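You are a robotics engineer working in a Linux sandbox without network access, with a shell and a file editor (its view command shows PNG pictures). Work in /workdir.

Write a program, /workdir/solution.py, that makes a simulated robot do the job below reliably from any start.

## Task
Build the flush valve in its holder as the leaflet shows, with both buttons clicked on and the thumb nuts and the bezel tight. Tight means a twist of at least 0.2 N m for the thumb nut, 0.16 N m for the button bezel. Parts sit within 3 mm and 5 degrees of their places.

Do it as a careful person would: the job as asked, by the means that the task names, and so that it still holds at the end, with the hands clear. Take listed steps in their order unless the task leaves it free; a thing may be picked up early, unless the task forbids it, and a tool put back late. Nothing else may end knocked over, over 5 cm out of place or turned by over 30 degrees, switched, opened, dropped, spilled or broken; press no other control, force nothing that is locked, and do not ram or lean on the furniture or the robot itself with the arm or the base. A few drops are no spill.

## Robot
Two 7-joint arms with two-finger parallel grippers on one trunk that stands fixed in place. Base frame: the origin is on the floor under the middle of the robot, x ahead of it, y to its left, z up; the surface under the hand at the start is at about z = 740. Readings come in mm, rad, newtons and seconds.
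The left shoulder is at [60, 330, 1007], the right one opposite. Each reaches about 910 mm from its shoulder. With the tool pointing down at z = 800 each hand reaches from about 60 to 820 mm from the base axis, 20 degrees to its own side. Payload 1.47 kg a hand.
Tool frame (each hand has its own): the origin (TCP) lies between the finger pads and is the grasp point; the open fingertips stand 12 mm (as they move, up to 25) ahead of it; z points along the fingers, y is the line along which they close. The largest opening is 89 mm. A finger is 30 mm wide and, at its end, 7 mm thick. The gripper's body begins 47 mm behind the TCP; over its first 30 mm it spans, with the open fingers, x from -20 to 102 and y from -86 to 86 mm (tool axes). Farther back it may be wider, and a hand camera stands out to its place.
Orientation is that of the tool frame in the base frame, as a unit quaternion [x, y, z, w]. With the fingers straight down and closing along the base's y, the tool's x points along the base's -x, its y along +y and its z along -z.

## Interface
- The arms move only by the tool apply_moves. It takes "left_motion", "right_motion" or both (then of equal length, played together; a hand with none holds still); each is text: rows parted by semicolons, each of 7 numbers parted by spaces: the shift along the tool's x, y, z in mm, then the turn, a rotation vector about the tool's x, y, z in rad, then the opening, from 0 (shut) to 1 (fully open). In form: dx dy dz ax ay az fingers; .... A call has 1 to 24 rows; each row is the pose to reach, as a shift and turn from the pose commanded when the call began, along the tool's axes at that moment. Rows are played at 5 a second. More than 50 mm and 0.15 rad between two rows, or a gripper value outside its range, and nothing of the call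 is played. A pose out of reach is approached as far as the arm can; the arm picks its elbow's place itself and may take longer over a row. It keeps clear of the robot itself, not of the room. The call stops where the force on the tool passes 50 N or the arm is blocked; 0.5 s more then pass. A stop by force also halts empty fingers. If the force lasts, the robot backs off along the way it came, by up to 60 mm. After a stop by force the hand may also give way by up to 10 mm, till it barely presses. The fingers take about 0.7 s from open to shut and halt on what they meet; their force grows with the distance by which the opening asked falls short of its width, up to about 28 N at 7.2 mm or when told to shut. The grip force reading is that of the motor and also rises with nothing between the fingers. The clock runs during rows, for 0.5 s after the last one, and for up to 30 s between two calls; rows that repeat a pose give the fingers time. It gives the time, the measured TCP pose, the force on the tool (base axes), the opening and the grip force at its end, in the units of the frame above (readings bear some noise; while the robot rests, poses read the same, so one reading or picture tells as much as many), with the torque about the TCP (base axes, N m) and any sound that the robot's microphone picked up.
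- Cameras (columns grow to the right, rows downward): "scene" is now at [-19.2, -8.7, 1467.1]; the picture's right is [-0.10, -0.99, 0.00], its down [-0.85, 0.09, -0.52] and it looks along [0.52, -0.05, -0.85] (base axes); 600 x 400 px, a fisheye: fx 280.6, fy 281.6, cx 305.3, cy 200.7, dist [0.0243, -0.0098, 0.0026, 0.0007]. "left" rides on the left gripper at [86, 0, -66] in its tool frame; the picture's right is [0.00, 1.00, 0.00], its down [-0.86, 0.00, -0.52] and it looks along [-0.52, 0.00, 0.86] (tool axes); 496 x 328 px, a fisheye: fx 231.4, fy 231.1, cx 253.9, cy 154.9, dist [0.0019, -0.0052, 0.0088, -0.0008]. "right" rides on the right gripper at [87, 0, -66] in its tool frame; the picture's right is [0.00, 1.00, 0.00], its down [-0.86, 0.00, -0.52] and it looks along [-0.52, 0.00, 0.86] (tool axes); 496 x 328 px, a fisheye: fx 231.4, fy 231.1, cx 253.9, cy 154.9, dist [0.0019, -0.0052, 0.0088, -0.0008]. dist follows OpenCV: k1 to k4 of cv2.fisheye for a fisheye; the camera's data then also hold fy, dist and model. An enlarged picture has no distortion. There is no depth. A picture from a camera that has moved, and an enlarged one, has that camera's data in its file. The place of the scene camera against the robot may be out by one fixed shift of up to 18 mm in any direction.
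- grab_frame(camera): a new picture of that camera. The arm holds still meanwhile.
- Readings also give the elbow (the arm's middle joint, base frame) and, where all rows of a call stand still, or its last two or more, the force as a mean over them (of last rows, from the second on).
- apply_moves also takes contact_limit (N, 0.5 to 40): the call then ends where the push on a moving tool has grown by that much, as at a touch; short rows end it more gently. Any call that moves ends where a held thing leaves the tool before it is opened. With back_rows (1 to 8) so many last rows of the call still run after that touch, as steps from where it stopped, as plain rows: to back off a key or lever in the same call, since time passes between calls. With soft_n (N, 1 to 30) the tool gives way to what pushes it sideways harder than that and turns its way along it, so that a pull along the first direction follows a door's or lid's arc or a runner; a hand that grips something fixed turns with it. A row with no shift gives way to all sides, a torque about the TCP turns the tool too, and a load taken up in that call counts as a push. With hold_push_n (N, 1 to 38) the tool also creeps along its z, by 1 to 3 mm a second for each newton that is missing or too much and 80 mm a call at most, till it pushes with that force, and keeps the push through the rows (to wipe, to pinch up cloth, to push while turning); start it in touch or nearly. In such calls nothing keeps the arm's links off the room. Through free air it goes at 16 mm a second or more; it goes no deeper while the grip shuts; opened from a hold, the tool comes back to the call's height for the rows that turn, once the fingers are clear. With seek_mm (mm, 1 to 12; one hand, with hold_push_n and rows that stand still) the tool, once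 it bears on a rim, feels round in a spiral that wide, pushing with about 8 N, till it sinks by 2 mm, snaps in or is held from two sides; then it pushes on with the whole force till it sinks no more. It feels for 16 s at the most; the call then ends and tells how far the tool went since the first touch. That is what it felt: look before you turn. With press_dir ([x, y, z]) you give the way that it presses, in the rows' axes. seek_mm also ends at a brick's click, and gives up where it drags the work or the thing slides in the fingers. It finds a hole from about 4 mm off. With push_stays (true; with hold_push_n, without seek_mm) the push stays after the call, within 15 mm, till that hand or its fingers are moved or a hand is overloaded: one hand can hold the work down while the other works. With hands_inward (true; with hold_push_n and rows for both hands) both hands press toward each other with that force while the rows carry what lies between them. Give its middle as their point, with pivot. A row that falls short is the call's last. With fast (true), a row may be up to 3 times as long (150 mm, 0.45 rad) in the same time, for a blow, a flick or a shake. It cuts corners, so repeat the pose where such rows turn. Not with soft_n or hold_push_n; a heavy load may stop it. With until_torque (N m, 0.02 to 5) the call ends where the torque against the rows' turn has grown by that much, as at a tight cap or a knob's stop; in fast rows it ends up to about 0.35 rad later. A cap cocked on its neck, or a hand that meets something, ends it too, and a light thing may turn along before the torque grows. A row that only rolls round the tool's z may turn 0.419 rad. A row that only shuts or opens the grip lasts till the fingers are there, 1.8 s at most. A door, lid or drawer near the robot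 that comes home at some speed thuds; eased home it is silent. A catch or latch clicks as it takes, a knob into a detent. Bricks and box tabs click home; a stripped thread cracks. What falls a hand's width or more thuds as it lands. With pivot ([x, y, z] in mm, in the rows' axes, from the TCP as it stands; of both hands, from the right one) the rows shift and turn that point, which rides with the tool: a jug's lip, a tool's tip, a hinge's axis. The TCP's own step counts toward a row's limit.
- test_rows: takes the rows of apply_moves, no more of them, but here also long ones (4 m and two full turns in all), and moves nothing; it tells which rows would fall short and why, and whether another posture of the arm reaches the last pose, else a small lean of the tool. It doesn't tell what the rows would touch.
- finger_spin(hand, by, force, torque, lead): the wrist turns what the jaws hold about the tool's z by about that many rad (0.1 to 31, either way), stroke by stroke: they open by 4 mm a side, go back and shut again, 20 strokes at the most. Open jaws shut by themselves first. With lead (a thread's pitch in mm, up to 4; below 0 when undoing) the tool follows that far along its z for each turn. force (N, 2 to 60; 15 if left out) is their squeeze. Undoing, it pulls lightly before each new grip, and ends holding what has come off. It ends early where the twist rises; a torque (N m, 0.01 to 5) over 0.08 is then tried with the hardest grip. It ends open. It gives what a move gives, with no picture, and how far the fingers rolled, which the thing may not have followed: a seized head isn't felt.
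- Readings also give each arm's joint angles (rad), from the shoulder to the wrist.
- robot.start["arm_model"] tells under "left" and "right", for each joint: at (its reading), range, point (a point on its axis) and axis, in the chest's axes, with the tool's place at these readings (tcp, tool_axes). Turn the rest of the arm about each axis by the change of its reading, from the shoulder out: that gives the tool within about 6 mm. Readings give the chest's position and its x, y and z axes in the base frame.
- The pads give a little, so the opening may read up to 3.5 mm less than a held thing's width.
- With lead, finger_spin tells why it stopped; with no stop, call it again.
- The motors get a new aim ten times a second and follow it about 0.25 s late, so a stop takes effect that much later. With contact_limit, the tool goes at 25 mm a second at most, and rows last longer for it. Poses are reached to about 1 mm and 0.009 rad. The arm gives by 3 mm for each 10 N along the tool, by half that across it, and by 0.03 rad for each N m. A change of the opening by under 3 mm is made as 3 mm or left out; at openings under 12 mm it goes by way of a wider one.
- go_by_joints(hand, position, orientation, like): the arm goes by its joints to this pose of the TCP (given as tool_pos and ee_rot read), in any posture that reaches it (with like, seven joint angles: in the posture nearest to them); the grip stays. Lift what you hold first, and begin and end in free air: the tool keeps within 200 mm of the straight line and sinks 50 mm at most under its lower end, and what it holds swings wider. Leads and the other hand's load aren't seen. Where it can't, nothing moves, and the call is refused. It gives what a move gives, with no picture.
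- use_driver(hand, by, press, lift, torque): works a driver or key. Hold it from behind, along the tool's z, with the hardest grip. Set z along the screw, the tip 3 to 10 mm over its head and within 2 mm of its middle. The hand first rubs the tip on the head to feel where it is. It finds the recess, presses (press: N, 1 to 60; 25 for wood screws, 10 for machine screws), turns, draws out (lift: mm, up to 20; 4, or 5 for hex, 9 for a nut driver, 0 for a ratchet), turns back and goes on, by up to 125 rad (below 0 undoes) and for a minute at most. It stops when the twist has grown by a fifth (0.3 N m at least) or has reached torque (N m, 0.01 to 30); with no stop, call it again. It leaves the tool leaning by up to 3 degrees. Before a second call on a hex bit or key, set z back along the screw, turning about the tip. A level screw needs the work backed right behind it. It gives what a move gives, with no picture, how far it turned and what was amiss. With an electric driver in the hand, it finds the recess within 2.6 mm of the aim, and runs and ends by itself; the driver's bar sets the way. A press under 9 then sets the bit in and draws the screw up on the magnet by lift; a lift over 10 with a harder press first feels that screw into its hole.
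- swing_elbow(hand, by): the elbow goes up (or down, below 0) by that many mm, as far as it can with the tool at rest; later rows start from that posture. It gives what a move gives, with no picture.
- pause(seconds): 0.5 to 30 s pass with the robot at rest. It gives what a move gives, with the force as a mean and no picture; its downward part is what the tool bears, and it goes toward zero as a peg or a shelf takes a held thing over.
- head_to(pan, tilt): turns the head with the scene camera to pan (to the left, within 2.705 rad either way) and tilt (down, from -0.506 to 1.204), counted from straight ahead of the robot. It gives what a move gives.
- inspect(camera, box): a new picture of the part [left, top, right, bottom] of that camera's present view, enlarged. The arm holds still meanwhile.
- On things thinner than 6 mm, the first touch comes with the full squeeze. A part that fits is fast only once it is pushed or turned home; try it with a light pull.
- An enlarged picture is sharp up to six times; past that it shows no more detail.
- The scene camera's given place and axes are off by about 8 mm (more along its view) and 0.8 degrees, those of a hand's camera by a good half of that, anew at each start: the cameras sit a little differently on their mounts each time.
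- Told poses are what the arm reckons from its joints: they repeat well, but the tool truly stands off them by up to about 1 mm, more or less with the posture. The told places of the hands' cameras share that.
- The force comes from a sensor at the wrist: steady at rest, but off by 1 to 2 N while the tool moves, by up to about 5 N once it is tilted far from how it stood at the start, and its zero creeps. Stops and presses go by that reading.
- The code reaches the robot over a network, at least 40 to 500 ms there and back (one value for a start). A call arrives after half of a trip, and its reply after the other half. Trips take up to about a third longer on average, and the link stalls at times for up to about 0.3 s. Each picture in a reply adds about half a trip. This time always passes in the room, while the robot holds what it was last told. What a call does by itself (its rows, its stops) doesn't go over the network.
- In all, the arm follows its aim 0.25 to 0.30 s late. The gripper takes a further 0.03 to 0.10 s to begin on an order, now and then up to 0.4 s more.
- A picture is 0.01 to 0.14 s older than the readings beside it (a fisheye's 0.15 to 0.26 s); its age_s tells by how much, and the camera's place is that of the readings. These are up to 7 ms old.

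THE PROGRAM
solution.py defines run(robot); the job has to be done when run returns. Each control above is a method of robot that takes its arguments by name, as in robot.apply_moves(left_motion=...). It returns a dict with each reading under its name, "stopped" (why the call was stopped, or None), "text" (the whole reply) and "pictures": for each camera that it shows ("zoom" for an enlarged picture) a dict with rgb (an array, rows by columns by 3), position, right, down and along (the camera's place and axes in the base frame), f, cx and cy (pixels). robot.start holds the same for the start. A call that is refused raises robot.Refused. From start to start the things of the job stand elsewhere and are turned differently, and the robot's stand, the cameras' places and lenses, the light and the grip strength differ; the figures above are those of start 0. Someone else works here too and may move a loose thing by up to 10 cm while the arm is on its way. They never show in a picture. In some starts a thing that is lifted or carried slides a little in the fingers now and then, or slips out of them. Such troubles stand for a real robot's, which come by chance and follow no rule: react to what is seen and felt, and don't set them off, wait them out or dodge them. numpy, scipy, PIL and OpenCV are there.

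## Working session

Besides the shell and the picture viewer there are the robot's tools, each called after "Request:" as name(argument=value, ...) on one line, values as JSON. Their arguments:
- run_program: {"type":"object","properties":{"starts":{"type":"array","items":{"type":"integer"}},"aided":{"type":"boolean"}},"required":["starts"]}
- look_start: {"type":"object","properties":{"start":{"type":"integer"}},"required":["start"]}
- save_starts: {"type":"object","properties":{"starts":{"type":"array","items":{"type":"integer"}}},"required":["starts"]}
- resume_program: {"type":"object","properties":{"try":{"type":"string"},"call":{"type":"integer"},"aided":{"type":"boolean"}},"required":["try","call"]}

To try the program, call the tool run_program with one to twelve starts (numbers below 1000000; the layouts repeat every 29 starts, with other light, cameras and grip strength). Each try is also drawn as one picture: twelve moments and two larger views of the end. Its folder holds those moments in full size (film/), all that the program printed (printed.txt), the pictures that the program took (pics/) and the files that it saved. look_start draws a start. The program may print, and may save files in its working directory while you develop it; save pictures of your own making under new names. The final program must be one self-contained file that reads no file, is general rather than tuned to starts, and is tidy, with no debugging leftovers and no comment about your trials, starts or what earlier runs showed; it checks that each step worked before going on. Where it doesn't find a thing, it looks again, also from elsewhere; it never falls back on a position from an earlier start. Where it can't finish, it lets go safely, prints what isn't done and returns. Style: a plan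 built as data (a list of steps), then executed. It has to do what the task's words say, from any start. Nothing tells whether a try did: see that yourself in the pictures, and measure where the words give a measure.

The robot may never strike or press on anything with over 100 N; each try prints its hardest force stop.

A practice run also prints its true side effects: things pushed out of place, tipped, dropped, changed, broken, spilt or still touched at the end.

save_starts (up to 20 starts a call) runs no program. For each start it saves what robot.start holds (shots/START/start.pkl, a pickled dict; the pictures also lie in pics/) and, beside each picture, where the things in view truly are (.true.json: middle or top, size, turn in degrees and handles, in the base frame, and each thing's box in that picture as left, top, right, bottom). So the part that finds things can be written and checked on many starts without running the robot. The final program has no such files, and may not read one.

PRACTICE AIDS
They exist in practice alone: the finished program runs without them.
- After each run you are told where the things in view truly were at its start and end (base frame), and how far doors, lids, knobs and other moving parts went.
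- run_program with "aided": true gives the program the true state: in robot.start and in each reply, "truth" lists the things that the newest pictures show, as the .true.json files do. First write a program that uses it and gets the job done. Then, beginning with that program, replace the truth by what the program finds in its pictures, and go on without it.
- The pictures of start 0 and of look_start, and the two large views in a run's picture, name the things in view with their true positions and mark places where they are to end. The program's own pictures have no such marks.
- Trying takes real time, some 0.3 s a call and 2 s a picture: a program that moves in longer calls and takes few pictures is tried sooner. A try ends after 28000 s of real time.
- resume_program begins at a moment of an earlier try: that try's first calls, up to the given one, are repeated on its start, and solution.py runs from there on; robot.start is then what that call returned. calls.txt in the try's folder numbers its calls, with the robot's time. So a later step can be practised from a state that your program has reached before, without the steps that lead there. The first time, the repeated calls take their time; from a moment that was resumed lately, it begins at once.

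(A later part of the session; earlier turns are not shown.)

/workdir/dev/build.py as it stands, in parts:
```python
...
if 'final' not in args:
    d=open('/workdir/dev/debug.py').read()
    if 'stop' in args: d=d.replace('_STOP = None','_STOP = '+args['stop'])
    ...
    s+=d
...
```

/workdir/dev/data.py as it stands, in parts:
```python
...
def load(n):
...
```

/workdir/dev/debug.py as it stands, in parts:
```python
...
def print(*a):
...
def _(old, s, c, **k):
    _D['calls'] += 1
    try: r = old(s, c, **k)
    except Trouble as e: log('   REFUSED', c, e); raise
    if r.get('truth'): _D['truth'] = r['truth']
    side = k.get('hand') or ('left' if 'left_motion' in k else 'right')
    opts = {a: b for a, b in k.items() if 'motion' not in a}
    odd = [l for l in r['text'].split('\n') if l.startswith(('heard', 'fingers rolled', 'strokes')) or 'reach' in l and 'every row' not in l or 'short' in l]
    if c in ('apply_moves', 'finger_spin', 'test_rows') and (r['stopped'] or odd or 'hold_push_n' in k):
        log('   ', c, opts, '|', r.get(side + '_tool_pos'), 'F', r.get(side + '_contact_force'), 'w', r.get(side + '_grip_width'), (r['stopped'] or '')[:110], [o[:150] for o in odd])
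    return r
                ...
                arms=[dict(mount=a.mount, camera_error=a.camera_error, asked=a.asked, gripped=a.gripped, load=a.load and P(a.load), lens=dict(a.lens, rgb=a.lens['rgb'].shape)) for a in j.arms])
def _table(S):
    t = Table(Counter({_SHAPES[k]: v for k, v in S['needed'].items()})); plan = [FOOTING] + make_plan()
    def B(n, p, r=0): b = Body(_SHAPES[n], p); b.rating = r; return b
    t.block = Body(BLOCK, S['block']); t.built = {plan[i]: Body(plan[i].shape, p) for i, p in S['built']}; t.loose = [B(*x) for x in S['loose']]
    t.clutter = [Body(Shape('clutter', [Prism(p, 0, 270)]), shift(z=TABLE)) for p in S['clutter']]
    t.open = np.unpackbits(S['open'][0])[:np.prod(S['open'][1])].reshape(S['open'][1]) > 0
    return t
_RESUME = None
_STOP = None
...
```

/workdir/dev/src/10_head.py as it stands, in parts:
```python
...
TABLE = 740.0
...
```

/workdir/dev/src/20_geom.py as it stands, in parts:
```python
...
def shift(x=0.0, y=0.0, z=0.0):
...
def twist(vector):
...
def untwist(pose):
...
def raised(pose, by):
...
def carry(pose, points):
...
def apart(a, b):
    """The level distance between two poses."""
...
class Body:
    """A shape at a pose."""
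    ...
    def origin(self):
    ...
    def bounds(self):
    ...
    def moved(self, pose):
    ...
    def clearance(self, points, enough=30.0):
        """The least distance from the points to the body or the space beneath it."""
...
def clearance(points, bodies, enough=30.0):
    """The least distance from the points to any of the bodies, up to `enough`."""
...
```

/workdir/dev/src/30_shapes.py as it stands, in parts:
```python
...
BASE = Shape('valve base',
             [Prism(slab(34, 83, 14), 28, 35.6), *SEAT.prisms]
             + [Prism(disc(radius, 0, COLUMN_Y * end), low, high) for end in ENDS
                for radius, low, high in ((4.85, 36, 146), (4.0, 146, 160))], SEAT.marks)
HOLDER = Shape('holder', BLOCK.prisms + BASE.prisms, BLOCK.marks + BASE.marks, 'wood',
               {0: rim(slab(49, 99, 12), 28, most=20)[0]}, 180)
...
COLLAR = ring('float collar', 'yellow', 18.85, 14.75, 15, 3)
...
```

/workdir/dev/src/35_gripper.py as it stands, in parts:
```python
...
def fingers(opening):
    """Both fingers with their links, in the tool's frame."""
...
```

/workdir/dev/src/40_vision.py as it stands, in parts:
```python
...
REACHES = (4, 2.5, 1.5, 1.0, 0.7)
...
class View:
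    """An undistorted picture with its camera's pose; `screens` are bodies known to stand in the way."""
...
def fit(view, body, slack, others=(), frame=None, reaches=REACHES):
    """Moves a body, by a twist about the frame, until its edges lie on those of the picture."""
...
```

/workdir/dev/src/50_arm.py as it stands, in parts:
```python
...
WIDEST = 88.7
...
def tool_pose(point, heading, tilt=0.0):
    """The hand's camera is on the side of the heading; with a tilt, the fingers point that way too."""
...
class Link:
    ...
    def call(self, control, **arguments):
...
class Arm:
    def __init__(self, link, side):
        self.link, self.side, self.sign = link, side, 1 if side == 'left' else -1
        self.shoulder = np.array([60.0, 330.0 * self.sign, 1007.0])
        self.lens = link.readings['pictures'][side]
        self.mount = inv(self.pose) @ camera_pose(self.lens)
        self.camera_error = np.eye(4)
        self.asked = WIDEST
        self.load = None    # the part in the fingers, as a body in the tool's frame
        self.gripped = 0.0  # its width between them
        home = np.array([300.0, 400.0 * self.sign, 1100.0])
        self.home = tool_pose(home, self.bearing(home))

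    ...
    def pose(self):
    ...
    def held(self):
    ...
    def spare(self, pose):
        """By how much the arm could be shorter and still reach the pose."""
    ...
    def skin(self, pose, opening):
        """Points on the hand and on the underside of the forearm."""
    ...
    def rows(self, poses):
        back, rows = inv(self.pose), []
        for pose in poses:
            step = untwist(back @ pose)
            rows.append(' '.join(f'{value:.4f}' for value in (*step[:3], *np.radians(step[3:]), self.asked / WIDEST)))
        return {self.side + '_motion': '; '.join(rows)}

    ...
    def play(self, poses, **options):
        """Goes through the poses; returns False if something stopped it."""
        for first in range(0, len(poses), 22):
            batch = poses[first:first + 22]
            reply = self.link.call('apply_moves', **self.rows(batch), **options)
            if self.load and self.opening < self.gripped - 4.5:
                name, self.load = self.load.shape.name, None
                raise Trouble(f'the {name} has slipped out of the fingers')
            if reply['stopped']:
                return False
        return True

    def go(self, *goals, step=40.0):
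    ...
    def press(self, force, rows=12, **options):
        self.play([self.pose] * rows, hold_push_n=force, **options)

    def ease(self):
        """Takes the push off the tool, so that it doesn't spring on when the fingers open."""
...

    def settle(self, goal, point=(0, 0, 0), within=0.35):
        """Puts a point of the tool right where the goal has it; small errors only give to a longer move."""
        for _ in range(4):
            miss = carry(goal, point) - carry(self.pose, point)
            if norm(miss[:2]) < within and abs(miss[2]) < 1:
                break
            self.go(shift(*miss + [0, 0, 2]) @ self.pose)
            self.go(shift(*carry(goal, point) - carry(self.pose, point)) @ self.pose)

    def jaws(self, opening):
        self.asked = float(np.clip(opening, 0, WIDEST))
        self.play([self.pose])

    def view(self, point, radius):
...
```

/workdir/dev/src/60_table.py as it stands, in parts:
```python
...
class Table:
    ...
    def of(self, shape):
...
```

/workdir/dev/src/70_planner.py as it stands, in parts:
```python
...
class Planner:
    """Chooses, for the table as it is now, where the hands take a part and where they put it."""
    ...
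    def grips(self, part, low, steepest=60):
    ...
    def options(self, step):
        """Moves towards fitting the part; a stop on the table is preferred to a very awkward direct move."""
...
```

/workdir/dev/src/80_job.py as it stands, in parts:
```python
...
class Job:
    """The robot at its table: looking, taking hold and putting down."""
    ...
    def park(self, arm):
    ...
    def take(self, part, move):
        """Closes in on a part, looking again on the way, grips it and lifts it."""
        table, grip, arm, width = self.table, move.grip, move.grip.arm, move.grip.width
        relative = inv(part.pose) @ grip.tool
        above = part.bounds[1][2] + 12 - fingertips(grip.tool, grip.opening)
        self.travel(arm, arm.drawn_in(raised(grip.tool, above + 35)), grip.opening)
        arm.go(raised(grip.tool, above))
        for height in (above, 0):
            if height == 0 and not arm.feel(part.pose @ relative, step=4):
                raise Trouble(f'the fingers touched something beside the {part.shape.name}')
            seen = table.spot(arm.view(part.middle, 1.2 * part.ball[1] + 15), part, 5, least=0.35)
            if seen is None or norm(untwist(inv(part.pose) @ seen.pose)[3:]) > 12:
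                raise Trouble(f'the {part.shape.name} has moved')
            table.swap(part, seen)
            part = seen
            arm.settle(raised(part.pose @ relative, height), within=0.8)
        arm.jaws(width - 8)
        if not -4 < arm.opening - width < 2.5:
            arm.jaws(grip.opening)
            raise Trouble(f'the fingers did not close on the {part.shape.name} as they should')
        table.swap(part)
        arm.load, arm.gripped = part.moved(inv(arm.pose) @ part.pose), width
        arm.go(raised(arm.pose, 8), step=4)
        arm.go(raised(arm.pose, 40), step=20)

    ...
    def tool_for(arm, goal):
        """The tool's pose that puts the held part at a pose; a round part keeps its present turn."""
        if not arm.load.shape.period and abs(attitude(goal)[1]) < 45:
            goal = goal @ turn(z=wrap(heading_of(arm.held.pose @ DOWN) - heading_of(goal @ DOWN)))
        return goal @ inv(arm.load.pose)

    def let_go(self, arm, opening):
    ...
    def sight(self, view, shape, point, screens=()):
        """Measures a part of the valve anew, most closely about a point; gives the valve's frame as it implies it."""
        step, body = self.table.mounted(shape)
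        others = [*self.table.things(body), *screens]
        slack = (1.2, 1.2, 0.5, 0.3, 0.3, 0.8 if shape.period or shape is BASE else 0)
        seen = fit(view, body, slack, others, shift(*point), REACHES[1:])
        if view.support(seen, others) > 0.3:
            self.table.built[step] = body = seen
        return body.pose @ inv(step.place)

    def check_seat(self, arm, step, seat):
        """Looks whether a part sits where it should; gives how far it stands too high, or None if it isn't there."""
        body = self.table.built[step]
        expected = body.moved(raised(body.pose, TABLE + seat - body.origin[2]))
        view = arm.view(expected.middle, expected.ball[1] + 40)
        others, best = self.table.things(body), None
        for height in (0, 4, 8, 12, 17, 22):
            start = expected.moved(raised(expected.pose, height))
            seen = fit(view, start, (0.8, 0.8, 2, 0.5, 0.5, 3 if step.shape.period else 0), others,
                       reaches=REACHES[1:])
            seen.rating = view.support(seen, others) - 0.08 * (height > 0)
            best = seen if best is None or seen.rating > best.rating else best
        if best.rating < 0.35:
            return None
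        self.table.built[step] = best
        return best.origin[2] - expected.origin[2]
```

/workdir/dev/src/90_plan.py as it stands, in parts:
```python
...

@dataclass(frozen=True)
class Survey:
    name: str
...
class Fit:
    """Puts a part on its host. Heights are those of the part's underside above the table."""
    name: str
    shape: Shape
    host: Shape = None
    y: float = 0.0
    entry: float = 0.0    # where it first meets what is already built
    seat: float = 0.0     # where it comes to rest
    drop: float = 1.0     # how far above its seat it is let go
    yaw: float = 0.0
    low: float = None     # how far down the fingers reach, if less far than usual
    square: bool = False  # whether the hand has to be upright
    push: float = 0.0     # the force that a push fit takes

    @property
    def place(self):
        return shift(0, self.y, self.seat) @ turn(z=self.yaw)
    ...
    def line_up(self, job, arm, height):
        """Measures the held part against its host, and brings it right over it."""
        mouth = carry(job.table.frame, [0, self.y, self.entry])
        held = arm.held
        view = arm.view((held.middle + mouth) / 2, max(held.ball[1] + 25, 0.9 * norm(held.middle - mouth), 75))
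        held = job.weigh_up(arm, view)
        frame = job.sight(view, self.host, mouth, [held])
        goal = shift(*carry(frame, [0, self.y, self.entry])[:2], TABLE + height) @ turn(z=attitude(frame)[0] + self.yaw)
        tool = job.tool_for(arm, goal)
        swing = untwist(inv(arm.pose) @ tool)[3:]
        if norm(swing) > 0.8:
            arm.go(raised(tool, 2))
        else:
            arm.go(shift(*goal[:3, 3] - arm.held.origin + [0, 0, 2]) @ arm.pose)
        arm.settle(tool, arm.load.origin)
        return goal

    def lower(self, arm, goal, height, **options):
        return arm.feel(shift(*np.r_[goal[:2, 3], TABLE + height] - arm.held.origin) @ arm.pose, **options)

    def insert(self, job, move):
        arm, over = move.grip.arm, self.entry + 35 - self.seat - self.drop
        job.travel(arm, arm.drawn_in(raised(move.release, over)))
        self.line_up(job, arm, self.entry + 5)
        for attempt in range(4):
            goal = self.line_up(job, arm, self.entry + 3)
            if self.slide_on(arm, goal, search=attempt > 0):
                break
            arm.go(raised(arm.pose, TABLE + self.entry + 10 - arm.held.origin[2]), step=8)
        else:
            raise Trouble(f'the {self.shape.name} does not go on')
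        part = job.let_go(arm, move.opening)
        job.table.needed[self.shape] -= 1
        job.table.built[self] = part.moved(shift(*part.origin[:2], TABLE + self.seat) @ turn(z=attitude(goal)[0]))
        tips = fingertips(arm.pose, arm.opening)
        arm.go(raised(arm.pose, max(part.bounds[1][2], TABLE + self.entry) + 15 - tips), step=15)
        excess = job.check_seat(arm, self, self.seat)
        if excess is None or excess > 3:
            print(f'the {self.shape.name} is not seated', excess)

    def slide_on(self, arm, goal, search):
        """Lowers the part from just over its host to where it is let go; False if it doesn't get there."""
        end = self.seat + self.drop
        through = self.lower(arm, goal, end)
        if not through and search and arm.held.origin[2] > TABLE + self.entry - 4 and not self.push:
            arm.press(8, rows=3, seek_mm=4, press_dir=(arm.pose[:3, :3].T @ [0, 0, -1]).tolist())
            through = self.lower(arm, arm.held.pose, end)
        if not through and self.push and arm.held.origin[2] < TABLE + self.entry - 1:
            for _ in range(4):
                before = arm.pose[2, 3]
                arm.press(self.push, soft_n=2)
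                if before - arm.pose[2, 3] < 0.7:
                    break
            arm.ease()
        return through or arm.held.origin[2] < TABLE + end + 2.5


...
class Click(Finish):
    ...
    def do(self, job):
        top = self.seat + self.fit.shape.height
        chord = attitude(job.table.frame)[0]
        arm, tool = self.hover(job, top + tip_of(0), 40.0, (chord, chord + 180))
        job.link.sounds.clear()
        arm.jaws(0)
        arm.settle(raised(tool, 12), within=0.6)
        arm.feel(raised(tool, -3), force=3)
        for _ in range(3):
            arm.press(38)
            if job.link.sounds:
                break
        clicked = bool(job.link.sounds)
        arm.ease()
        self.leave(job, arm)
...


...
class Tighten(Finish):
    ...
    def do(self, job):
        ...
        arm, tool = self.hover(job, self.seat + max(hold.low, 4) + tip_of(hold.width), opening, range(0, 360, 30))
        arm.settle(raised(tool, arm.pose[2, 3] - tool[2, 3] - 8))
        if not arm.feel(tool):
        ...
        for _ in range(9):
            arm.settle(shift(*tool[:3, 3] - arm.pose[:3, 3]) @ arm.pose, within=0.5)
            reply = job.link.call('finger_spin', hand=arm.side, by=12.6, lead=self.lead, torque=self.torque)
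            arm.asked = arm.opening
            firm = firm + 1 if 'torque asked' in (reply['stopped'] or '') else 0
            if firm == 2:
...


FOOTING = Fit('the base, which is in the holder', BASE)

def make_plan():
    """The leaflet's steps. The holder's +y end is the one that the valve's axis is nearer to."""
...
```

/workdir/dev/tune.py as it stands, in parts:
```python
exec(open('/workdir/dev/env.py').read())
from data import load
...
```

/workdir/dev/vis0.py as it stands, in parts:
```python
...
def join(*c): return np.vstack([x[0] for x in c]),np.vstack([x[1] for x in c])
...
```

```bash
cd /workdir; cat dev/env.py; cat /tmp/t8.py; sed -n '/^  7[0-9] /,/^ 113/p' runs/027_start0/moves.txt | cut -c1-170
```

```text
import glob,sys,time
sys.path.insert(0,'/workdir/dev')
for _f in sorted(glob.glob('/workdir/dev/src/*.py')): exec(compile(open(_f).read(),_f,'exec'))
np.set_printoptions(precision=2,suppress=True,linewidth=170)
def draw(view,bodies,scale=1.0,others=(),col=(255,0,255),im=None):
    if im is None: im=cv2.resize(view.rgb,None,fx=scale,fy=scale,interpolation=cv2.INTER_CUBIC)
    for b in bodies:
        P,_=b.edges(view.eye,[*view.screens,*[o for o in others if o is not b]])
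        for u,v in (view.project(P)+.5)*scale-.5:
            u,v=int(round(u)),int(round(v))
            if 0<=u<im.shape[1]-1 and 0<=v<im.shape[0]-1: im[v:v+1+(scale>1.5),u:u+1+(scale>1.5)]=col
    return im
def show(ims,cols=None,size=None,name='/tmp/t.png'):
    if size: ims=[cv2.resize(i,None,fx=size/max(i.shape[:2]),fy=size/max(i.shape[:2]),interpolation=cv2.INTER_AREA) for i in ims]
    H=max(i.shape[0] for i in ims); W=max(i.shape[1] for i in ims); cols=cols or len(ims)
    ims=[np.pad(i,((0,H-i.shape[0]),(0,W-i.shape[1]),(0,0))) for i in ims]
    while len(ims)%cols: ims.append(ims[0]*0)
    cv2.imwrite(name,np.vstack([np.hstack(ims[i:i+cols]) for i in range(0,len(ims),cols)])[...,::-1])
def quat_pose(p,R):
    T=shift(*p); T[:3,:3]=R; return T
def yaw_of(T): return np.degrees(np.arctan2(T[1,0],T[0,0]))
STARTS=(1,2,3,5,7,9,10,12,13,16,17,18)
def all_truth(D):
    T={}
    for d in D:
        for t in d['truth']: T[(t['name'],tuple(t['centre']))]=t
    return list(T.values())
def holder_xy(T): return np.mean([t['centre'][:2] for t in T if 'rod' in t['name']],0)+[30,285]
# offline planner check on the true layouts
exec(open('/workdir/dev/tune.py').read().split("if __name__")[0])
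from layouts import things
class FakeLink:
    def __init__(s,n): s.readings=pickle.load(open(f'/workdir/shots/{n}/start.pkl','rb'))
for n in map(int,sys.argv[1:]) if sys.argv[1:] else range(20):
    T=things(n); Bs=[t['centre'][:2] for t in T if 'base' in t['name']]; C=np.array(Bs[0]) if Bs else holder_xy(T); L=FakeLink(n); arms=[Arm(L,'left'),Arm(L,'right')]
    plan=make_plan(); tb=Table(Counter([RACK]+[s.shape for s in plan if isinstance(s,Fit)]))
    H=shift(*C,TABLE); tb.block=Body(BLOCK,H); tb.built[FOOTING]=Body(BASE,H)
    tb.loose=[true_body(t) for t in T if t['name'] in SH]+[Body(RACK,shift(*(C-[30,285]),TABLE))]
    c=tb.cells; tb.open=((c[:,0]>C[0]-225)&(c[:,0]<C[0]+400)&(abs(c[:,1]-C[1])<750)).reshape(151,-1)
    tb.clutter=[Body(Shape('c',[Prism(box(C[0]+255,C[0]+600,C[1]-20,C[1]+400),0,270)]),shift(z=TABLE))]
    out=[]; t0=time.time()
    for st in plan:
        if not isinstance(st,Fit): continue
        if not tb.of(st.shape): out.append('?'); continue
        part=min(tb.of(st.shape),key=lambda b:apart(b.pose,H@st.place)); s=''
        for k in range(4):
            m=next(Planner(arms,tb,part).options(st),None) or next(Planner(arms,tb,part,True).options(st),None)
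            if m is None:
                s+='NONE '+st.shape.name; P=Planner(arms,tb,part); print(part.origin-[*C,TABLE],attitude(part.pose),[(b.shape.name,(b.origin-part.origin)[:2].round()) for b in tb.loose if apart(b.pose,part.pose)<150])
                for h in range(0,360,90 if part.shape.period else 45):
                    print(h,[(t,round(max(a.spare(T_) for a in arms)),round(clearance(arms[0].skin(T_,part.shape.hold.width+7),P.obstacles))) for t in (-30,-20,0,15,30,45,60) for T_ in [tool_pose(part.middle,attitude(part.pose)[0]+h,t)@shift(z=-20)]])
                break
            s+='%s%d'%(m.grip.arm.side[0].upper(),round(tilt_of(m.grip.tool)))+'x'*int(abs(m.grip.width-part.shape.hold.width)>1)+('(%.0f)'%m.cost if m.cost>5 else '')
            if m.final: break
            s+='>'; new=part.moved(raised(m.goal,-1)); tb.swap(part,new); part=new
        out.append(s); tb.swap(part); tb.built[st]=Body(st.shape,H@st.place@shift(z=-7.5*(st.shape is NUT)-(st.shape is LARGE_BUTTON)))
    print(n,C,' '.join(out),'%.0fs'%(time.time()-t0),flush=True)
  71 l n1 aim [594.9  -0.1 863.4] h-45 t0.1 got [595.1  -0.  862.9] h-45 t0.1 F[0.1, -0.3, 0.1] w19.6/12.0 
  72 l n1 aim [594.9  -0.1 863.4] h-45 t0.1 got [595.   -0.1 864.1] h-45 t0.1 F[-0.2, 0.0, 0.4] w19.6/12.0 
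  73 l n1 aim [594.9  -0.1 861.4] h-45 t0.1 got [594.3  -0.6 860.7] h-45 t0.1 F[0.0, 0.3, 0.2] w19.6/12.0 
  74 l n1 aim [594.9  -0.1 863.4] h-45 t0.1 got [595.5   0.2 864.2] h-45 t0.1 F[0.4, -0.2, 0.0] w19.6/12.0 
  75 l n1 aim [594.9  -0.1 861.4] h-45 t0.1 got [594.5  -0.8 860.9] h-45 t0.1 F[0.1, 0.1, 0.2] w19.6/12.0 
  76 l n1 aim [594.9  -0.1 863.4] h-45 t0.1 got [595.    0.5 863.2] h-45 t0.1 F[0.4, 0.1, 0.3] w19.6/12.0 
  77 l n1 aim [594.9  -0.1 861.4] h-45 t0.1 got [594.8  -0.5 861.7] h-45 t0.1 F[0.0, -0.4, 0.3] w19.6/12.0 
  78 l n1 aim [594.9  -0.1 863.4] h-45 t0.1 got [594.8   1.  863.8] h-45 t0.1 F[0.1, -0.4, 0.1] w19.6/12.0 
  79 l n1 aim [594.9  -0.1 861.4] h-45 t0.1 got [595.   -0.6 861.2] h-45 t0.1 F[0.0, -0.1, 0.5] w19.6/12.0 
  80 l n20 aim [594.9  -0.1 812.4] h-45 t0.1 got [595.1  -1.2 857.5] h-45 t0.1 F[0.0, -0.1, 0.6] w19.6/12.0 {'contact_limit': 6.0}
  81 l n2 aim [595.1  -1.2 868.4] h-45 t0.1 got [595.   -0.3 868.1] h-45 t0.1 F[0.1, -0.2, 0.4] w19.6/12.0 
  84 l n1 aim [594.6   0.2 863.4] h-45 t0.1 got [594.2  -0.5 863.8] h-45 t0.1 F[-0.2, 0.0, 0.2] w19.6/12.0 
  85 l n1 aim [594.6   0.2 863.4] h-45 t0.1 got [594.5   1.1 864.1] h-45 t0.1 F[-0.3, -0.1, 0.6] w19.6/12.0 
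  86 l n1 aim [594.6   0.2 861.4] h-45 t0.1 got [594.7  -0.1 860.7] h-45 t0.1 F[0.1, 0.0, 0.1] w19.6/12.0 
  87 l n1 aim [594.6   0.2 863.4] h-45 t0.1 got [594.5  -0.1 863.2] h-45 t0.1 F[0.0, -0.7, 0.1] w19.6/12.0 
  88 l n1 aim [594.6   0.2 861.4] h-45 t0.1 got [594.6   0.7 862. ] h-45 t0.1 F[-0.1, -0.3, 0.1] w19.6/12.0 
  89 l n1 aim [594.6   0.2 863.4] h-45 t0.1 got [594.7  -0.2 863.5] h-45 t0.1 F[-0.5, -0.4, 0.3] w19.6/12.0 
  90 l n1 aim [594.6   0.2 861.4] h-45 t0.1 got [594.6   0.9 861.1] h-45 t0.1 F[0.2, -0.2, 0.6] w19.6/12.0 
  91 l n1 aim [594.6   0.2 863.4] h-45 t0.1 got [594.4  -0.1 862.7] h-45 t0.1 F[-0.1, -0.5, 0.1] w19.6/12.0 
  92 l n1 aim [594.6   0.2 861.4] h-45 t0.1 got [594.9  -0.2 861.5] h-45 t0.1 F[-0.2, -0.3, 0.3] w19.6/12.0 
  93 l n20 aim [594.6   0.2 812.4] h-45 t0.1 got [595.5  -0.3 855.5] h-45 t0.1 F[0.2, 0.5, 0.2] w19.6/12.0 {'contact_limit': 6.0}
  94 l n12 aim [595.5  -0.3 855.5] h-45 t0.1 got [596.3  -1.6 852.7] h-45 t0.2 F[-1.0, 0.5, 35.8] w19.3/12.0 {'hold_push_n': 36, 'soft_n': 2}
  95 l n12 aim [596.3  -1.6 852.7] h-45 t0.2 got [596.3  -1.6 852.6] h-45 t0.4 F[-1.4, -0.3, 36.7] w19.3/12.0 {'hold_push_n': 36, 'soft_n': 2}
  96 l n16 aim [596.3  -1.6 852.6] h-45 t0.4 got [591.1   1.5 846.8] h-45 t1.3 F[0.0, -0.3, 0.5] w19.3/12.0 {'hold_push_n': 1, 'soft_n': 2}
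  97 l n3 aim [591.1   1.5 868.4] h-45 t1.3 got [591.1   1.8 868.4] h-45 t1.3 F[-0.2, -0.1, -1.5] w19.3/12.0 
 100 l n1 aim [593.    0.2 862.9] h-45 t-1.4 got [593.5  -0.2 863.2] h-45 t-1.5 F[0.2, 0.1, -1.5] w19.3/12.0 
 101 l n1 aim [593.    0.2 862.9] h-45 t-1.5 got [592.    0.8 862.4] h-45 t-1.5 F[0.1, -0.4, -1.4] w19.3/12.0 
 102 l n1 aim [593.    0.2 860.9] h-45 t-1.5 got [593.4  -0.4 861.2] h-45 t-1.5 F[0.3, -0.1, -1.6] w19.3/12.0 
 103 l n1 aim [593.    0.2 862.9] h-45 t-1.5 got [593.5   0.4 863.2] h-45 t-1.5 F[-0.1, -0.3, -1.2] w19.3/12.0 
 104 l n1 aim [593.    0.2 860.9] h-45 t-1.5 got [592.6   0.2 860.9] h-45 t-1.5 F[-0.1, -0.4, -1.6] w19.3/12.0 
 105 l n1 aim [593.    0.2 862.9] h-45 t-1.5 got [593.5   0.3 863.5] h-45 t-1.4 F[-0.6, -0.2, -1.3] w19.3/12.0 
 106 l n1 aim [593.    0.2 860.9] h-45 t-1.4 got [592.5  -0.  860.3] h-45 t-1.5 F[-0.5, -0.2, -1.8] w19.3/12.0 
 107 l n1 aim [593.    0.2 862.9] h-45 t-1.5 got [593.7   0.2 862.6] h-45 t-1.5 F[0.4, -0.3, -1.3] w19.3/12.0 
 108 l n1 aim [593.    0.2 860.9] h-45 t-1.5 got [592.7   0.1 861.2] h-45 t-1.5 F[0.4, -0.2, -1.7] w19.3/12.0 
 109 l n20 aim [593.    0.2 811.9] h-45 t-1.5 got [593.6   0.6 846. ] h-45 t-1.4 F[0.3, 0.1, -1.1] w19.3/12.0 {'contact_limit': 6.0}
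 110 l n12 aim [593.6   0.6 846. ] h-45 t-1.4 got [595.9  -1.2 811.3] h-45 t-0.1 F[-8.7, 4.6, 33.3] w18.7/12.0 {'hold_push_n': 36, 'soft_n': 2}
 111 l n12 aim [595.9  -1.2 811.3] h-45 t-0.1 got [595.8  -1.  811.2] h-45 t0.4 F[0.9, -1.0, 33.5] w18.7/12.0 {'hold_push_n': 36, 'soft_n': 2}
 112 l n16 aim [595.8  -1.  811.2] h-45 t0.4 got [592.5   1.2 812.4] h-45 t1.8 F[0.0, -0.7, -1.3] w18.7/12.0 {'hold_push_n': 1, 'soft_n': 2}
 113 l n1 aim [592.5   1.2 812.4] h-45 t1.8 got [592.9   1.  812.9] h-45 t1.8 F[0.2, -0.7, -0.1] w34.0/34.0 
```

```bash
cd /workdir; cat > dev/x1.py <<'E'

def run(robot):
    job = Job(robot, Counter()); out = open('exp.txt', 'w'); rng = np.random.default_rng(1)
    for arm, goal in ((job.arms[0], tool_pose((595, 0, 1000), -30)), (job.arms[1], tool_pose((560, 60, 1000), 60, 15))):
        for a in job.arms: job.park(a)
        arm.go(goal); R = arm.pose[:3, :3]; zero = arm.pose[:3, 3].copy(); cmd = np.zeros(3)
        def mv(d, n, hold=0, **k):
            nonlocal cmd
            rows = [' '.join('%.4f' % v for v in (*(R.T @ d * min(1, (i + 1) / n)), 0, 0, 0, 1)) for i in range(n + hold)]
            job.link.call('apply_moves', **{arm.side + '_motion': '; '.join(rows)}, **k); cmd = cmd + d
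            return arm.pose[:3, 3] - zero - cmd
        for name, n, hold, k in (('fast1', 1, 0, {}), ('n3', 3, 0, {}), ('n8', 8, 0, {}), ('n3hold', 3, 4, {}), ('cl', 3, 0, dict(contact_limit=6))):
            E = []
            for t in range(7):
                lat = np.r_[rng.uniform(-1, 1, 2) - cmd[:2], 12]
                e0 = mv(lat, 2); e1 = mv(np.array([0, 0, -6.]), n, hold, **k); e2 = mv(np.array([0, 0, -3.]), max(1, n // 2), hold, **k); e3 = mv(np.array([0, 0, -3.]), max(1, n // 2), hold, **k)
                E.append(np.r_[e0, e1, e2, e3])
            E = np.array(E); out.write('%s %s\n mean %s\n std  %s\n' % (arm.side, name, np.array2string(E.mean(0), precision=2), np.array2string(E.std(0), precision=2)))
        for n in (1, 4):
            for t in range(8):
                d = np.r_[rng.uniform(-1, 1, 2) - cmd[:2], 0]; b = arm.pose[:3, 3].copy(); e = mv(d, n)
                out.write('lat n%d cmd %s moved %s err %s\n' % (n, np.array2string(d, precision=2), arm.pose[:3, 3] - b, np.array2string(e, precision=2)))
E
python dev/build.py extra=x1.py
```

```text
1855 lines
```

Request:
run_program(starts=[0], aided=true)

```text
start 0: the program ran to its end; ended at 444 s after 322 calls; force stops 0; side effects: none; picture: runs/028_start0/film.png
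truly, at the start (base frame, mm): valve seal middle [436.0, 218.0, 748.0], turned 138.0 degrees; overflow tube middle [662.0, 234.0, 789.0], turned -7.0 degrees; large float middle [573.0, 275.0, 753.0], turned 86.0 degrees; float collar middle [553.0, 161.0, 747.0], turned 123.0 degrees; small float middle [724.0, 34.0, 751.0], turned 97.0 degrees; float collar middle [578.0, 352.0, 747.0], turned 17.0 degrees; column spacer middle [683.0, 101.0, 790.0], turned -64.0 degrees; push rod middle [565.0, -266.0, 763.0], turned -90.0 degrees; column spacer middle [683.0, -153.0, 790.0], turned 174.0 degrees; push rod middle [565.0, -314.0, 763.0], turned -90.0 degrees; valve bridge middle [496.0, -42.0, 755.0], turned -99.0 degrees; thumb nut middle [631.0, -218.0, 747.0], turned -66.0 degrees; thumb nut middle [734.0, -110.0, 747.0], turned -101.0 degrees; small flush button middle [513.0, -218.0, 749.0], turned -94.0 degrees; large flush button middle [497.0, -333.0, 752.0], turned 127.0 degrees; button bezel middle [704.0, -393.0, 756.0], turned 129.0 degrees
truly, at the end (base frame, mm): valve seal middle [436.0, 218.0, 748.0], turned 138.0 degrees; overflow tube middle [662.0, 234.0, 789.0], turned -7.0 degrees; large float middle [573.0, 275.0, 753.0], turned 86.0 degrees; float collar middle [553.0, 161.0, 747.0], turned 123.0 degrees; small float middle [724.0, 34.0, 751.0], turned 97.0 degrees; float collar middle [578.0, 352.0, 747.0], turned 17.0 degrees; column spacer middle [683.0, 101.0, 790.0], turned -64.0 degrees; push rod middle [565.0, -266.0, 763.0], turned -90.0 degrees; column spacer middle [683.0, -153.0, 790.0], turned 174.0 degrees; push rod middle [565.0, -314.0, 763.0], turned -90.0 degrees; valve bridge middle [496.0, -42.0, 755.0], turned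 -99.0 degrees; thumb nut middle [631.0, -218.0, 747.0], turned -66.0 degrees; thumb nut middle [734.0, -110.0, 747.0], turned -101.0 degrees; small flush button middle [513.0, -218.0, 749.0], turned -94.0 degrees; large flush button middle [497.0, -333.0, 752.0], turned 127.0 degrees; button bezel middle [704.0, -393.0, 756.0], turned 129.0 degrees
```

```bash
cd /workdir; cat runs/028_start0/exp.txt
```

```text
left fast1
 mean [-0.04  0.36  0.93  0.09  0.38  0.84 -0.04  0.4   0.66  0.13  0.22  0.94]
 std  [0.39 0.25 0.35 0.29 0.29 0.32 0.38 0.27 0.26 0.34 0.22 0.26]
left n3
 mean [-0.29  0.76  0.56 -0.01  0.58  0.89 -0.07  0.66  0.77  0.02  0.71  0.87]
 std  [0.16 0.3  0.39 0.21 0.11 0.19 0.1  0.2  0.36 0.14 0.29 0.27]
left n8
 mean [-0.39  1.31  0.54 -0.23  1.25  0.83 -0.22  1.15  0.93 -0.13  1.14  0.74]
 std  [0.26 0.34 0.21 0.26 0.21 0.17 0.19 0.18 0.42 0.25 0.5  0.2 ]
left n3hold
 mean [-0.7   1.91  0.64 -0.63  1.84  1.01 -0.56  1.71  0.93 -0.65  1.98  0.89]
 std  [0.44 0.25 0.25 0.34 0.24 0.15 0.39 0.17 0.09 0.2  0.28 0.21]
left cl
 mean [-0.57  2.7   0.66 -0.64  2.49  0.89 -0.57  2.59  0.83 -0.44  2.47  1.13]
 std  [0.33 0.3  0.35 0.34 0.36 0.3  0.23 0.18 0.24 0.15 0.26 0.37]
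lat n1 cmd [-1.31 -0.96  0.  ] moved [-1.4 -0.8 -0.9] err [-0.5   2.64  0.8 ]
lat n1 cmd [ 1.49 -0.12  0.  ] moved [ 1.  -0.1  0.3] err [-0.99  2.65  1.1 ]
lat n1 cmd [-0.61 -0.8   0.  ] moved [-0.3 -1.1  0. ] err [-0.68  2.35  1.1 ]
lat n1 cmd [0.17 1.79 0.  ] moved [ 0.3  2.1 -0.1] err [-0.55  2.66  1.  ]
lat n1 cmd [ 0.31 -0.07  0.  ] moved [0.  0.  0.1] err [-0.85  2.73  1.1 ]
lat n1 cmd [-0.33 -1.28  0.  ] moved [ 0.  -1.2  0.1] err [-0.52  2.81  1.2 ]
lat n1 cmd [ 0.22 -0.07  0.  ] moved [ 0.   0.1 -0.1] err [-0.74  2.98  1.1 ]
lat n1 cmd [ 0.13 -0.3   0.  ] moved [0. 0. 0.] err [-0.86  3.27  1.1 ]
lat n4 cmd [-0.01  0.2   0.  ] moved [0. 0. 0.] err [-0.85  3.07  1.1 ]
lat n4 cmd [-0.9  0.3  0. ] moved [0. 0. 0.] err [0.05 2.77 1.1 ]
lat n4 cmd [ 0.63 -0.28  0.  ] moved [ 0.  -0.1  0. ] err [-0.58  2.94  1.1 ]
lat n4 cmd [-0.59 -0.35  0.  ] moved [-0.3 -0.7  0.1] err [-0.29  2.59  1.2 ]
lat n4 cmd [-0.27  0.83  0.  ] moved [-0.8  1.  -0.2] err [-0.82  2.76  1.  ]
lat n4 cmd [-0.31  0.42  0.  ] moved [0. 0. 0.] err [-0.51  2.33  1.  ]
lat n4 cmd [0.55 0.18 0.  ] moved [0. 0. 0.] err [-1.06  2.15  1.  ]
lat n4 cmd [ 0.55 -0.59  0.  ] moved [ 1.2 -0.4  0.1] err [-0.41  2.34  1.1 ]
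right fast1
 mean [-0.08 -0.34  0.49 -0.05 -0.48  0.37  0.06 -0.41  0.27 -0.08 -0.45  0.14]
 std  [0.27 0.29 0.3  0.24 0.2  0.22 0.2  0.21 0.26 0.2  0.24 0.2 ]
right n3
 mean [-0.18 -0.98  0.57 -0.18 -1.03  0.21 -0.13 -0.89  0.26 -0.17 -1.05  0.17]
 std  [0.31 0.26 0.37 0.15 0.15 0.16 0.15 0.13 0.22 0.12 0.12 0.31]
right n8
 mean [-0.41 -1.4   0.63 -0.3  -1.47  0.56 -0.17 -1.43  0.43 -0.21 -1.53  0.09]
 std  [0.32 0.43 0.31 0.2  0.28 0.09 0.16 0.29 0.21 0.26 0.34 0.14]
right n3hold
 mean [-0.36 -1.87  0.64 -0.31 -2.02  0.59 -0.27 -1.88  0.49 -0.24 -1.84  0.31]
 std  [0.38 0.33 0.21 0.09 0.16 0.16 0.16 0.17 0.17 0.15 0.17 0.24]
right cl
 mean [-0.69 -2.24  0.6  -0.56 -2.29  0.27 -0.58 -2.43  0.2  -0.62 -2.46  0.11]
 std  [0.33 0.29 0.53 0.22 0.19 0.12 0.2  0.31 0.12 0.13 0.33 0.38]
lat n1 cmd [-0.23  0.04  0.  ] moved [0.1 0.1 0.4] err [-0.38 -3.16  0.2 ]
lat n1 cmd [-0.52  0.25  0.  ] moved [-0.9  1.4 -0.1] err [-0.76 -2.01  0.1 ]
lat n1 cmd [-0.73 -0.02  0.  ] moved [-0.8 -1.2  0.1] err [-0.83 -3.19  0.2 ]
lat n1 cmd [ 1.91 -0.42  0.  ] moved [ 2.1 -0.2  0.1] err [-0.64 -2.97  0.3 ]
lat n1 cmd [-0.45  0.31  0.  ] moved [-0.2  0.   0. ] err [-0.4  -3.29  0.3 ]
lat n1 cmd [-1.08  0.92  0.  ] moved [-0.8  1.4 -0.4] err [-0.12 -2.81 -0.1 ]
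lat n1 cmd [-0.38 -1.2   0.  ] moved [-1.4 -0.7  0.4] err [-1.13 -2.31  0.3 ]
lat n1 cmd [ 1.96 -0.08  0.  ] moved [ 2.8 -0.4 -0.3] err [-0.3  -2.62  0.  ]
lat n4 cmd [-0.3   0.69  0.  ] moved [-0.2  0.   0. ] err [-0.2  -3.31  0.  ]
lat n4 cmd [-0.09  0.05  0.  ] moved [0. 0. 0.] err [-0.11 -3.36  0.  ]
lat n4 cmd [-0.89  0.26  0.  ] moved [-0.7  1.1 -0.1] err [ 0.07 -2.52 -0.1 ]
lat n4 cmd [-0.67 -0.63  0.  ] moved [-1.6 -0.7  0.2] err [-0.85 -2.59  0.1 ]
lat n4 cmd [0.69 0.06 0.  ] moved [ 1.3 -0.3 -0.1] err [-0.24 -2.95  0.  ]
lat n4 cmd [-0.49 -0.51  0.  ] moved [-1.3  0.2  0.2] err [-1.06 -2.25  0.2 ]
lat n4 cmd [0.87 0.33 0.  ] moved [ 1.2  0.  -0.3] err [-0.72 -2.58 -0.1 ]
lat n4 cmd [0.46 0.43 0.  ] moved [-0.1  0.   0. ] err [-1.28 -3.01 -0.1 ]
```

```bash
cd /workdir; cat > dev/st.py <<'E'
exec(open('/workdir/dev/env.py').read())
import pickle
_SHAPES = {v.name: v for v in list(globals().values()) if isinstance(v, Shape) and v is not HOLDER}
_src=open('/workdir/dev/debug.py').read(); exec(_src[_src.index('def _table(S):'):_src.index('_RESUME = None')])
class FakeLink:
    def __init__(s,n=0): s.readings=pickle.load(open(f'/workdir/shots/{n}/start.pkl','rb'))
def load_state(run,i):
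    S=pickle.load(open(glob.glob(f'/workdir/runs/{run}*/state{i:02d}.pkl')[0],'rb')); L=FakeLink()
    return _table(S),[Arm(L,'left'),Arm(L,'right')],S
def load_view(run,i):
    D=pickle.load(open(glob.glob(f'/workdir/runs/{run}*/v{i:04d}.pkl')[0],'rb')); T=D['told']
    v=View(dict(rgb=cv2.imdecode(D['png'],1),f=D['f'],cx=D['c'][0],cy=D['c'][1],position=T[:3,3],right=T[:3,0],down=T[:3,1],along=T[:3,2]),inv(T)@D['camera'],[Body(fingers(round(D['w'])),D['tool'])])
    return v,(_table(D['state']) if D['state']['open'] else None),D
E
cat > /tmp/a.py <<'E'
exec(open('/workdir/dev/st.py').read())
tb,arms,S=load_state('027_start2',4); plan=make_plan(); st=plan[4]
part=min(tb.of(COLLAR),key=lambda b:apart(b.pose,tb.frame)); print(part.origin,[(c.bounds[0][0],c.bounds[0][1]) for c in tb.clutter])
print([(b.shape.name,(b.origin-part.origin)[:2].round()) for b in tb.loose if apart(b.pose,part.pose)<200])
P=Planner(arms,tb,part,True)
for a in arms:
  for h in range(-90,91,30):
    print(a.side,h,[(t,round(a.spare(T_)),round(min(b.clearance(a.skin(T_,45)) for b in P.obstacles)),min(P.obstacles,key=lambda b:b.clearance(a.skin(T_,45))).shape.name[-6:]) for t in (0,5,10,15,30) for T_ in [tool_pose(part.middle,h,t)@shift(z=-20)]])
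G=list(P.grips(part,3)); print(len(G)); print([m.cost for m in P.options(st)][:5])
E
python /tmp/a.py
```

```text
[701.39   5.   740.  ] [(np.float64(1055.0), np.float64(-650.0)), (np.float64(975.0), np.float64(-600.0)), (np.float64(975.0), np.float64(-550.0)), (np.float64(975.0), np.float64(-500.0)), (np.float64(1085.0), np.float64(-450.0)), (np.float64(1085.0), np.float64(-400.0)), (np.float64(1085.0), np.float64(-350.0)), (np.float64(1085.0), np.float64(-300.0)), (np.float64(1085.0), np.float64(-250.0)), (np.float64(1085.0), np.float64(-200.0)), (np.float64(1085.0), np.float64(-150.0)), (np.float64(1085.0), np.float64(-100.0)), (np.float64(875.0), np.float64(-50.0)), (np.float64(875.0), np.float64(0.0)), (np.float64(865.0), np.float64(50.0)), (np.float64(865.0), np.float64(100.0)), (np.float64(855.0), np.float64(150.0)), (np.float64(845.0), np.float64(200.0)), (np.float64(835.0), np.float64(250.0)), (np.float64(835.0), np.float64(300.0)), (np.float64(835.0), np.float64(350.0)), (np.float64(875.0), np.float64(400.0)), (np.float64(1015.0), np.float64(450.0)), (np.float64(1085.0), np.float64(500.0)), (np.float64(1085.0), np.float64(550.0)), (np.float64(1085.0), np.float64(600.0))]
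[('thumb nut', array([ -63., -187.])), ('button bezel', array([ 117., -157.])), ('float collar', array([0., 0.]))]
left -90 [(0, 6, 13, ' float'), (5, 16, 13, 'holder'), (10, 25, 12, 'holder'), (15, 34, 10, 'holder'), (30, 53, 5, 'holder')]
left -60 [(0, 6, 11, 'holder'), (5, 25, 9, 'holder'), (10, 43, 8, 'holder'), (15, 61, 7, 'holder'), (30, 104, 2, ' float')]
left -30 [(0, 6, 15, 'holder'), (5, 29, 13, 'holder'), (10, 51, 12, 'holder'), (15, 72, 4, 'w tube'), (30, 125, -7, 'w tube')]
left 0 [(0, 6, 30, 'holder'), (5, 26, 27, 'w tube'), (10, 46, 15, 'w tube'), (15, 64, 4, 'w tube'), (30, 111, -12, 'w tube')]
left 30 [(0, 6, 15, 'holder'), (5, 18, 13, 'holder'), (10, 30, 12, 'holder'), (15, 40, 6, 'w tube'), (30, 66, -12, 'w tube')]
left 60 [(0, 6, 11, 'holder'), (5, 7, 9, 'holder'), (10, 7, 8, 'holder'), (15, 6, 7, 'holder'), (30, 0, -1, ' float')]
left 90 [(0, 6, 13, ' float'), (5, -5, 13, ' float'), (10, -17, 12, 'holder'), (15, -29, 10, 'holder'), (30, -67, 5, 'holder')]
right -90 [(0, 1, 13, ' float'), (5, -10, 13, 'holder'), (10, -22, 12, 'holder'), (15, -34, 10, 'holder'), (30, -73, 5, 'holder')]
right -60 [(0, 1, 11, 'holder'), (5, 2, 9, 'holder'), (10, 2, 8, 'holder'), (15, 1, 7, 'holder'), (30, -6, 2, ' float')]
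right -30 [(0, 1, 15, 'holder'), (5, 13, 13, 'holder'), (10, 25, 12, 'holder'), (15, 35, 4, 'w tube'), (30, 60, -7, 'w tube')]
right 0 [(0, 1, 30, 'holder'), (5, 21, 27, 'w tube'), (10, 41, 15, 'w tube'), (15, 59, 4, 'w tube'), (30, 106, -12, 'w tube')]
right 30 [(0, 1, 15, 'holder'), (5, 24, 13, 'holder'), (10, 46, 12, 'holder'), (15, 67, 6, 'w tube'), (30, 120, -12, 'w tube')]
right 60 [(0, 1, 11, 'holder'), (5, 21, 9, 'holder'), (10, 39, 8, 'holder'), (15, 56, 7, 'holder'), (30, 101, -1, ' float')]
right 90 [(0, 1, 13, ' float'), (5, 12, 13, ' float'), (10, 21, 12, 'holder'), (15, 30, 10, 'holder'), (30, 50, 5, 'holder')]
489
[]
```

```bash
cd /workdir; cat > dev/ed.py <<'E'
def sub(f,a,b,n=1):
    s=open(f).read(); assert s.count(a)>=1,(f,a); open(f,'w').write(s.replace(a,b) if n==0 else s.replace(a,b,n))
def between(f,a,b,new):
    s=open(f).read(); i=s.index(a); j=s.index(b,i+1) if b else len(s); open(f,'w').write(s[:i]+new+s[j:])
R='/workdir/dev/src/'
G,S,GR,V,A,T,PL,J,P=[R+n+'.py' for n in ('20_geom','30_shapes','35_gripper','40_vision','50_arm','60_table','70_planner','80_job','90_plan')]; D='/workdir/dev/debug.py'
E
python - <<'E'
exec(open('/workdir/dev/ed.py').read())
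sub(A,"        self.asked = WIDEST\n","        self.aim = self.pose  # the pose that the motors were told last\n        self.asked = WIDEST\n")
sub(A,"back, rows = inv(self.pose), []","back, rows = inv(self.aim), []")
sub(A,'''            reply = self.link.call('apply_moves', **self.rows(batch), **options)
''','''            reply = self.link.call('apply_moves', **self.rows(batch), **options)
            # The joints stick a little, so after a short free move the reading corrects the aim only in part.
            miss = untwist(inv(batch[-1]) @ self.pose)
            short = norm(batch[-1][:3, 3] - self.aim[:3, 3]) < 45 and norm(miss) < 1.6
            self.aim = batch[-1] @ twist(0.35 * miss) if short else self.pose
''')
sub(A,"self.play([self.pose] * rows, hold_push_n=force, **options)","self.play([self.aim] * rows, hold_push_n=force, **options)")
sub(A,"        self.play([self.pose])\n","        self.play([self.aim])\n")
between(A,"    def settle(","    def jaws(","")
sub(J,"            arm.settle(raised(part.pose @ relative, height), within=0.8)\n","            arm.go(raised(part.pose @ relative, height))\n")
sub(J,'''        seen = fit(view, body, slack, others, shift(*point), REACHES[1:])
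''','''        body = body.moved(raised(body.pose, TABLE + step.seat - body.origin[2]))
        seen = fit(view, body, slack, others, shift(*point), REACHES[1:])
''')
sub(J,"slack = (1.2, 1.2, 0.5, 0.3, 0.3, 0.8 if shape.period or shape is BASE else 0)","slack = (1.2, 1.2, 0.6, 0.3, 0.3, 0.8 if shape.period or shape is BASE else 0)")
sub(J,'''        self.table.built[step] = best
        return best.origin[2] - expected.origin[2]
''','''        excess = best.origin[2] - expected.origin[2]
        if excess < 3.5:
            best = fit(view, expected, (0.8, 0.8, 0, 0.3, 0.3, 3 if step.shape.period else 0), others, reaches=REACHES[1:])
        self.table.built[step] = best
        return excess
''')
between(P,"        swing = untwist(inv(arm.pose) @ tool)[3:]","        return goal\n","        arm.go(raised(tool, 2))\n        arm.go(tool)\n")
sub(P,"shift(*np.r_[goal[:2, 3], TABLE + height] - arm.held.origin) @ arm.pose","shift(*np.r_[goal[:2, 3], TABLE + height] - carry(arm.aim, arm.load.origin)) @ arm.aim")
sub(P,"if self.slide_on(arm, goal, search=attempt > 0):","if self.slide_on(arm, goal):")
sub(P,"for attempt in range(4):\n            goal","for _ in range(4):\n            goal")
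between(P,"    def slide_on(","@dataclass(frozen=True)\nclass Finish",'''    def slide_on(self, arm, goal):
        """Lowers the part from just over its host to where it is let go; False if it doesn't get there."""
        end = self.seat + self.drop
        through = self.lower(arm, goal, end)
        if not through and arm.held.origin[2] > TABLE + self.entry - 7:
            arm.press(self.push or 8, rows=3, seek_mm=3, press_dir=(arm.pose[:3, :3].T @ [0, 0, -1]).tolist())
            if not self.push:
                arm.ease()
                through = self.lower(arm, arm.held.pose, end)
        if not through and self.push:
            for _ in range(4):
                before = arm.pose[2, 3]
                arm.press(self.push, soft_n=2)
                if before - arm.pose[2, 3] < 0.7:
                    break
            arm.ease()
        return through or arm.held.origin[2] < TABLE + end + 2.5


''')
sub(P,"arm.settle(raised(tool, 12), within=0.6)","arm.go(raised(tool, 12))")
sub(P,"arm.settle(raised(tool, arm.pose[2, 3] - tool[2, 3] - 8))","arm.go(raised(tool, arm.pose[2, 3] - tool[2, 3] - 8))")
sub(P,"            arm.settle(shift(*tool[:3, 3] - arm.pose[:3, 3]) @ arm.pose, within=0.5)\n","            arm.go(shift(*tool[:3, 3] - arm.pose[:3, 3]) @ arm.pose)\n")
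sub(P,"            arm.asked = arm.opening\n","            arm.aim, arm.asked = arm.pose, arm.opening\n")
sub(P,"drop: float = 1.0 ","drop: float = 1.5 ")
sub(P,"FOOTING = Fit('the base, which is in the holder', BASE)","FOOTING = Fit('the base, which is in the holder', BASE)")
sub(D,"'hold_push_n' in k):","k.get('hold_push_n', 0) > 1):")
sub(D,"(r['stopped'] or '')[:110]","(r['stopped'] or '').replace('the force on the tool changed by as much as was asked; the commanded pose now lies on the row', 'TOUCH')[:40 if 'contact_limit' in k else 200]")
sub(D,"l.startswith(('heard', 'fingers rolled', 'strokes'))","l.startswith(('heard', 'fingers rolled', 'strokes', 'seek', 'felt', 'since'))")
E
python dev/build.py
```

```text
1831 lines
```

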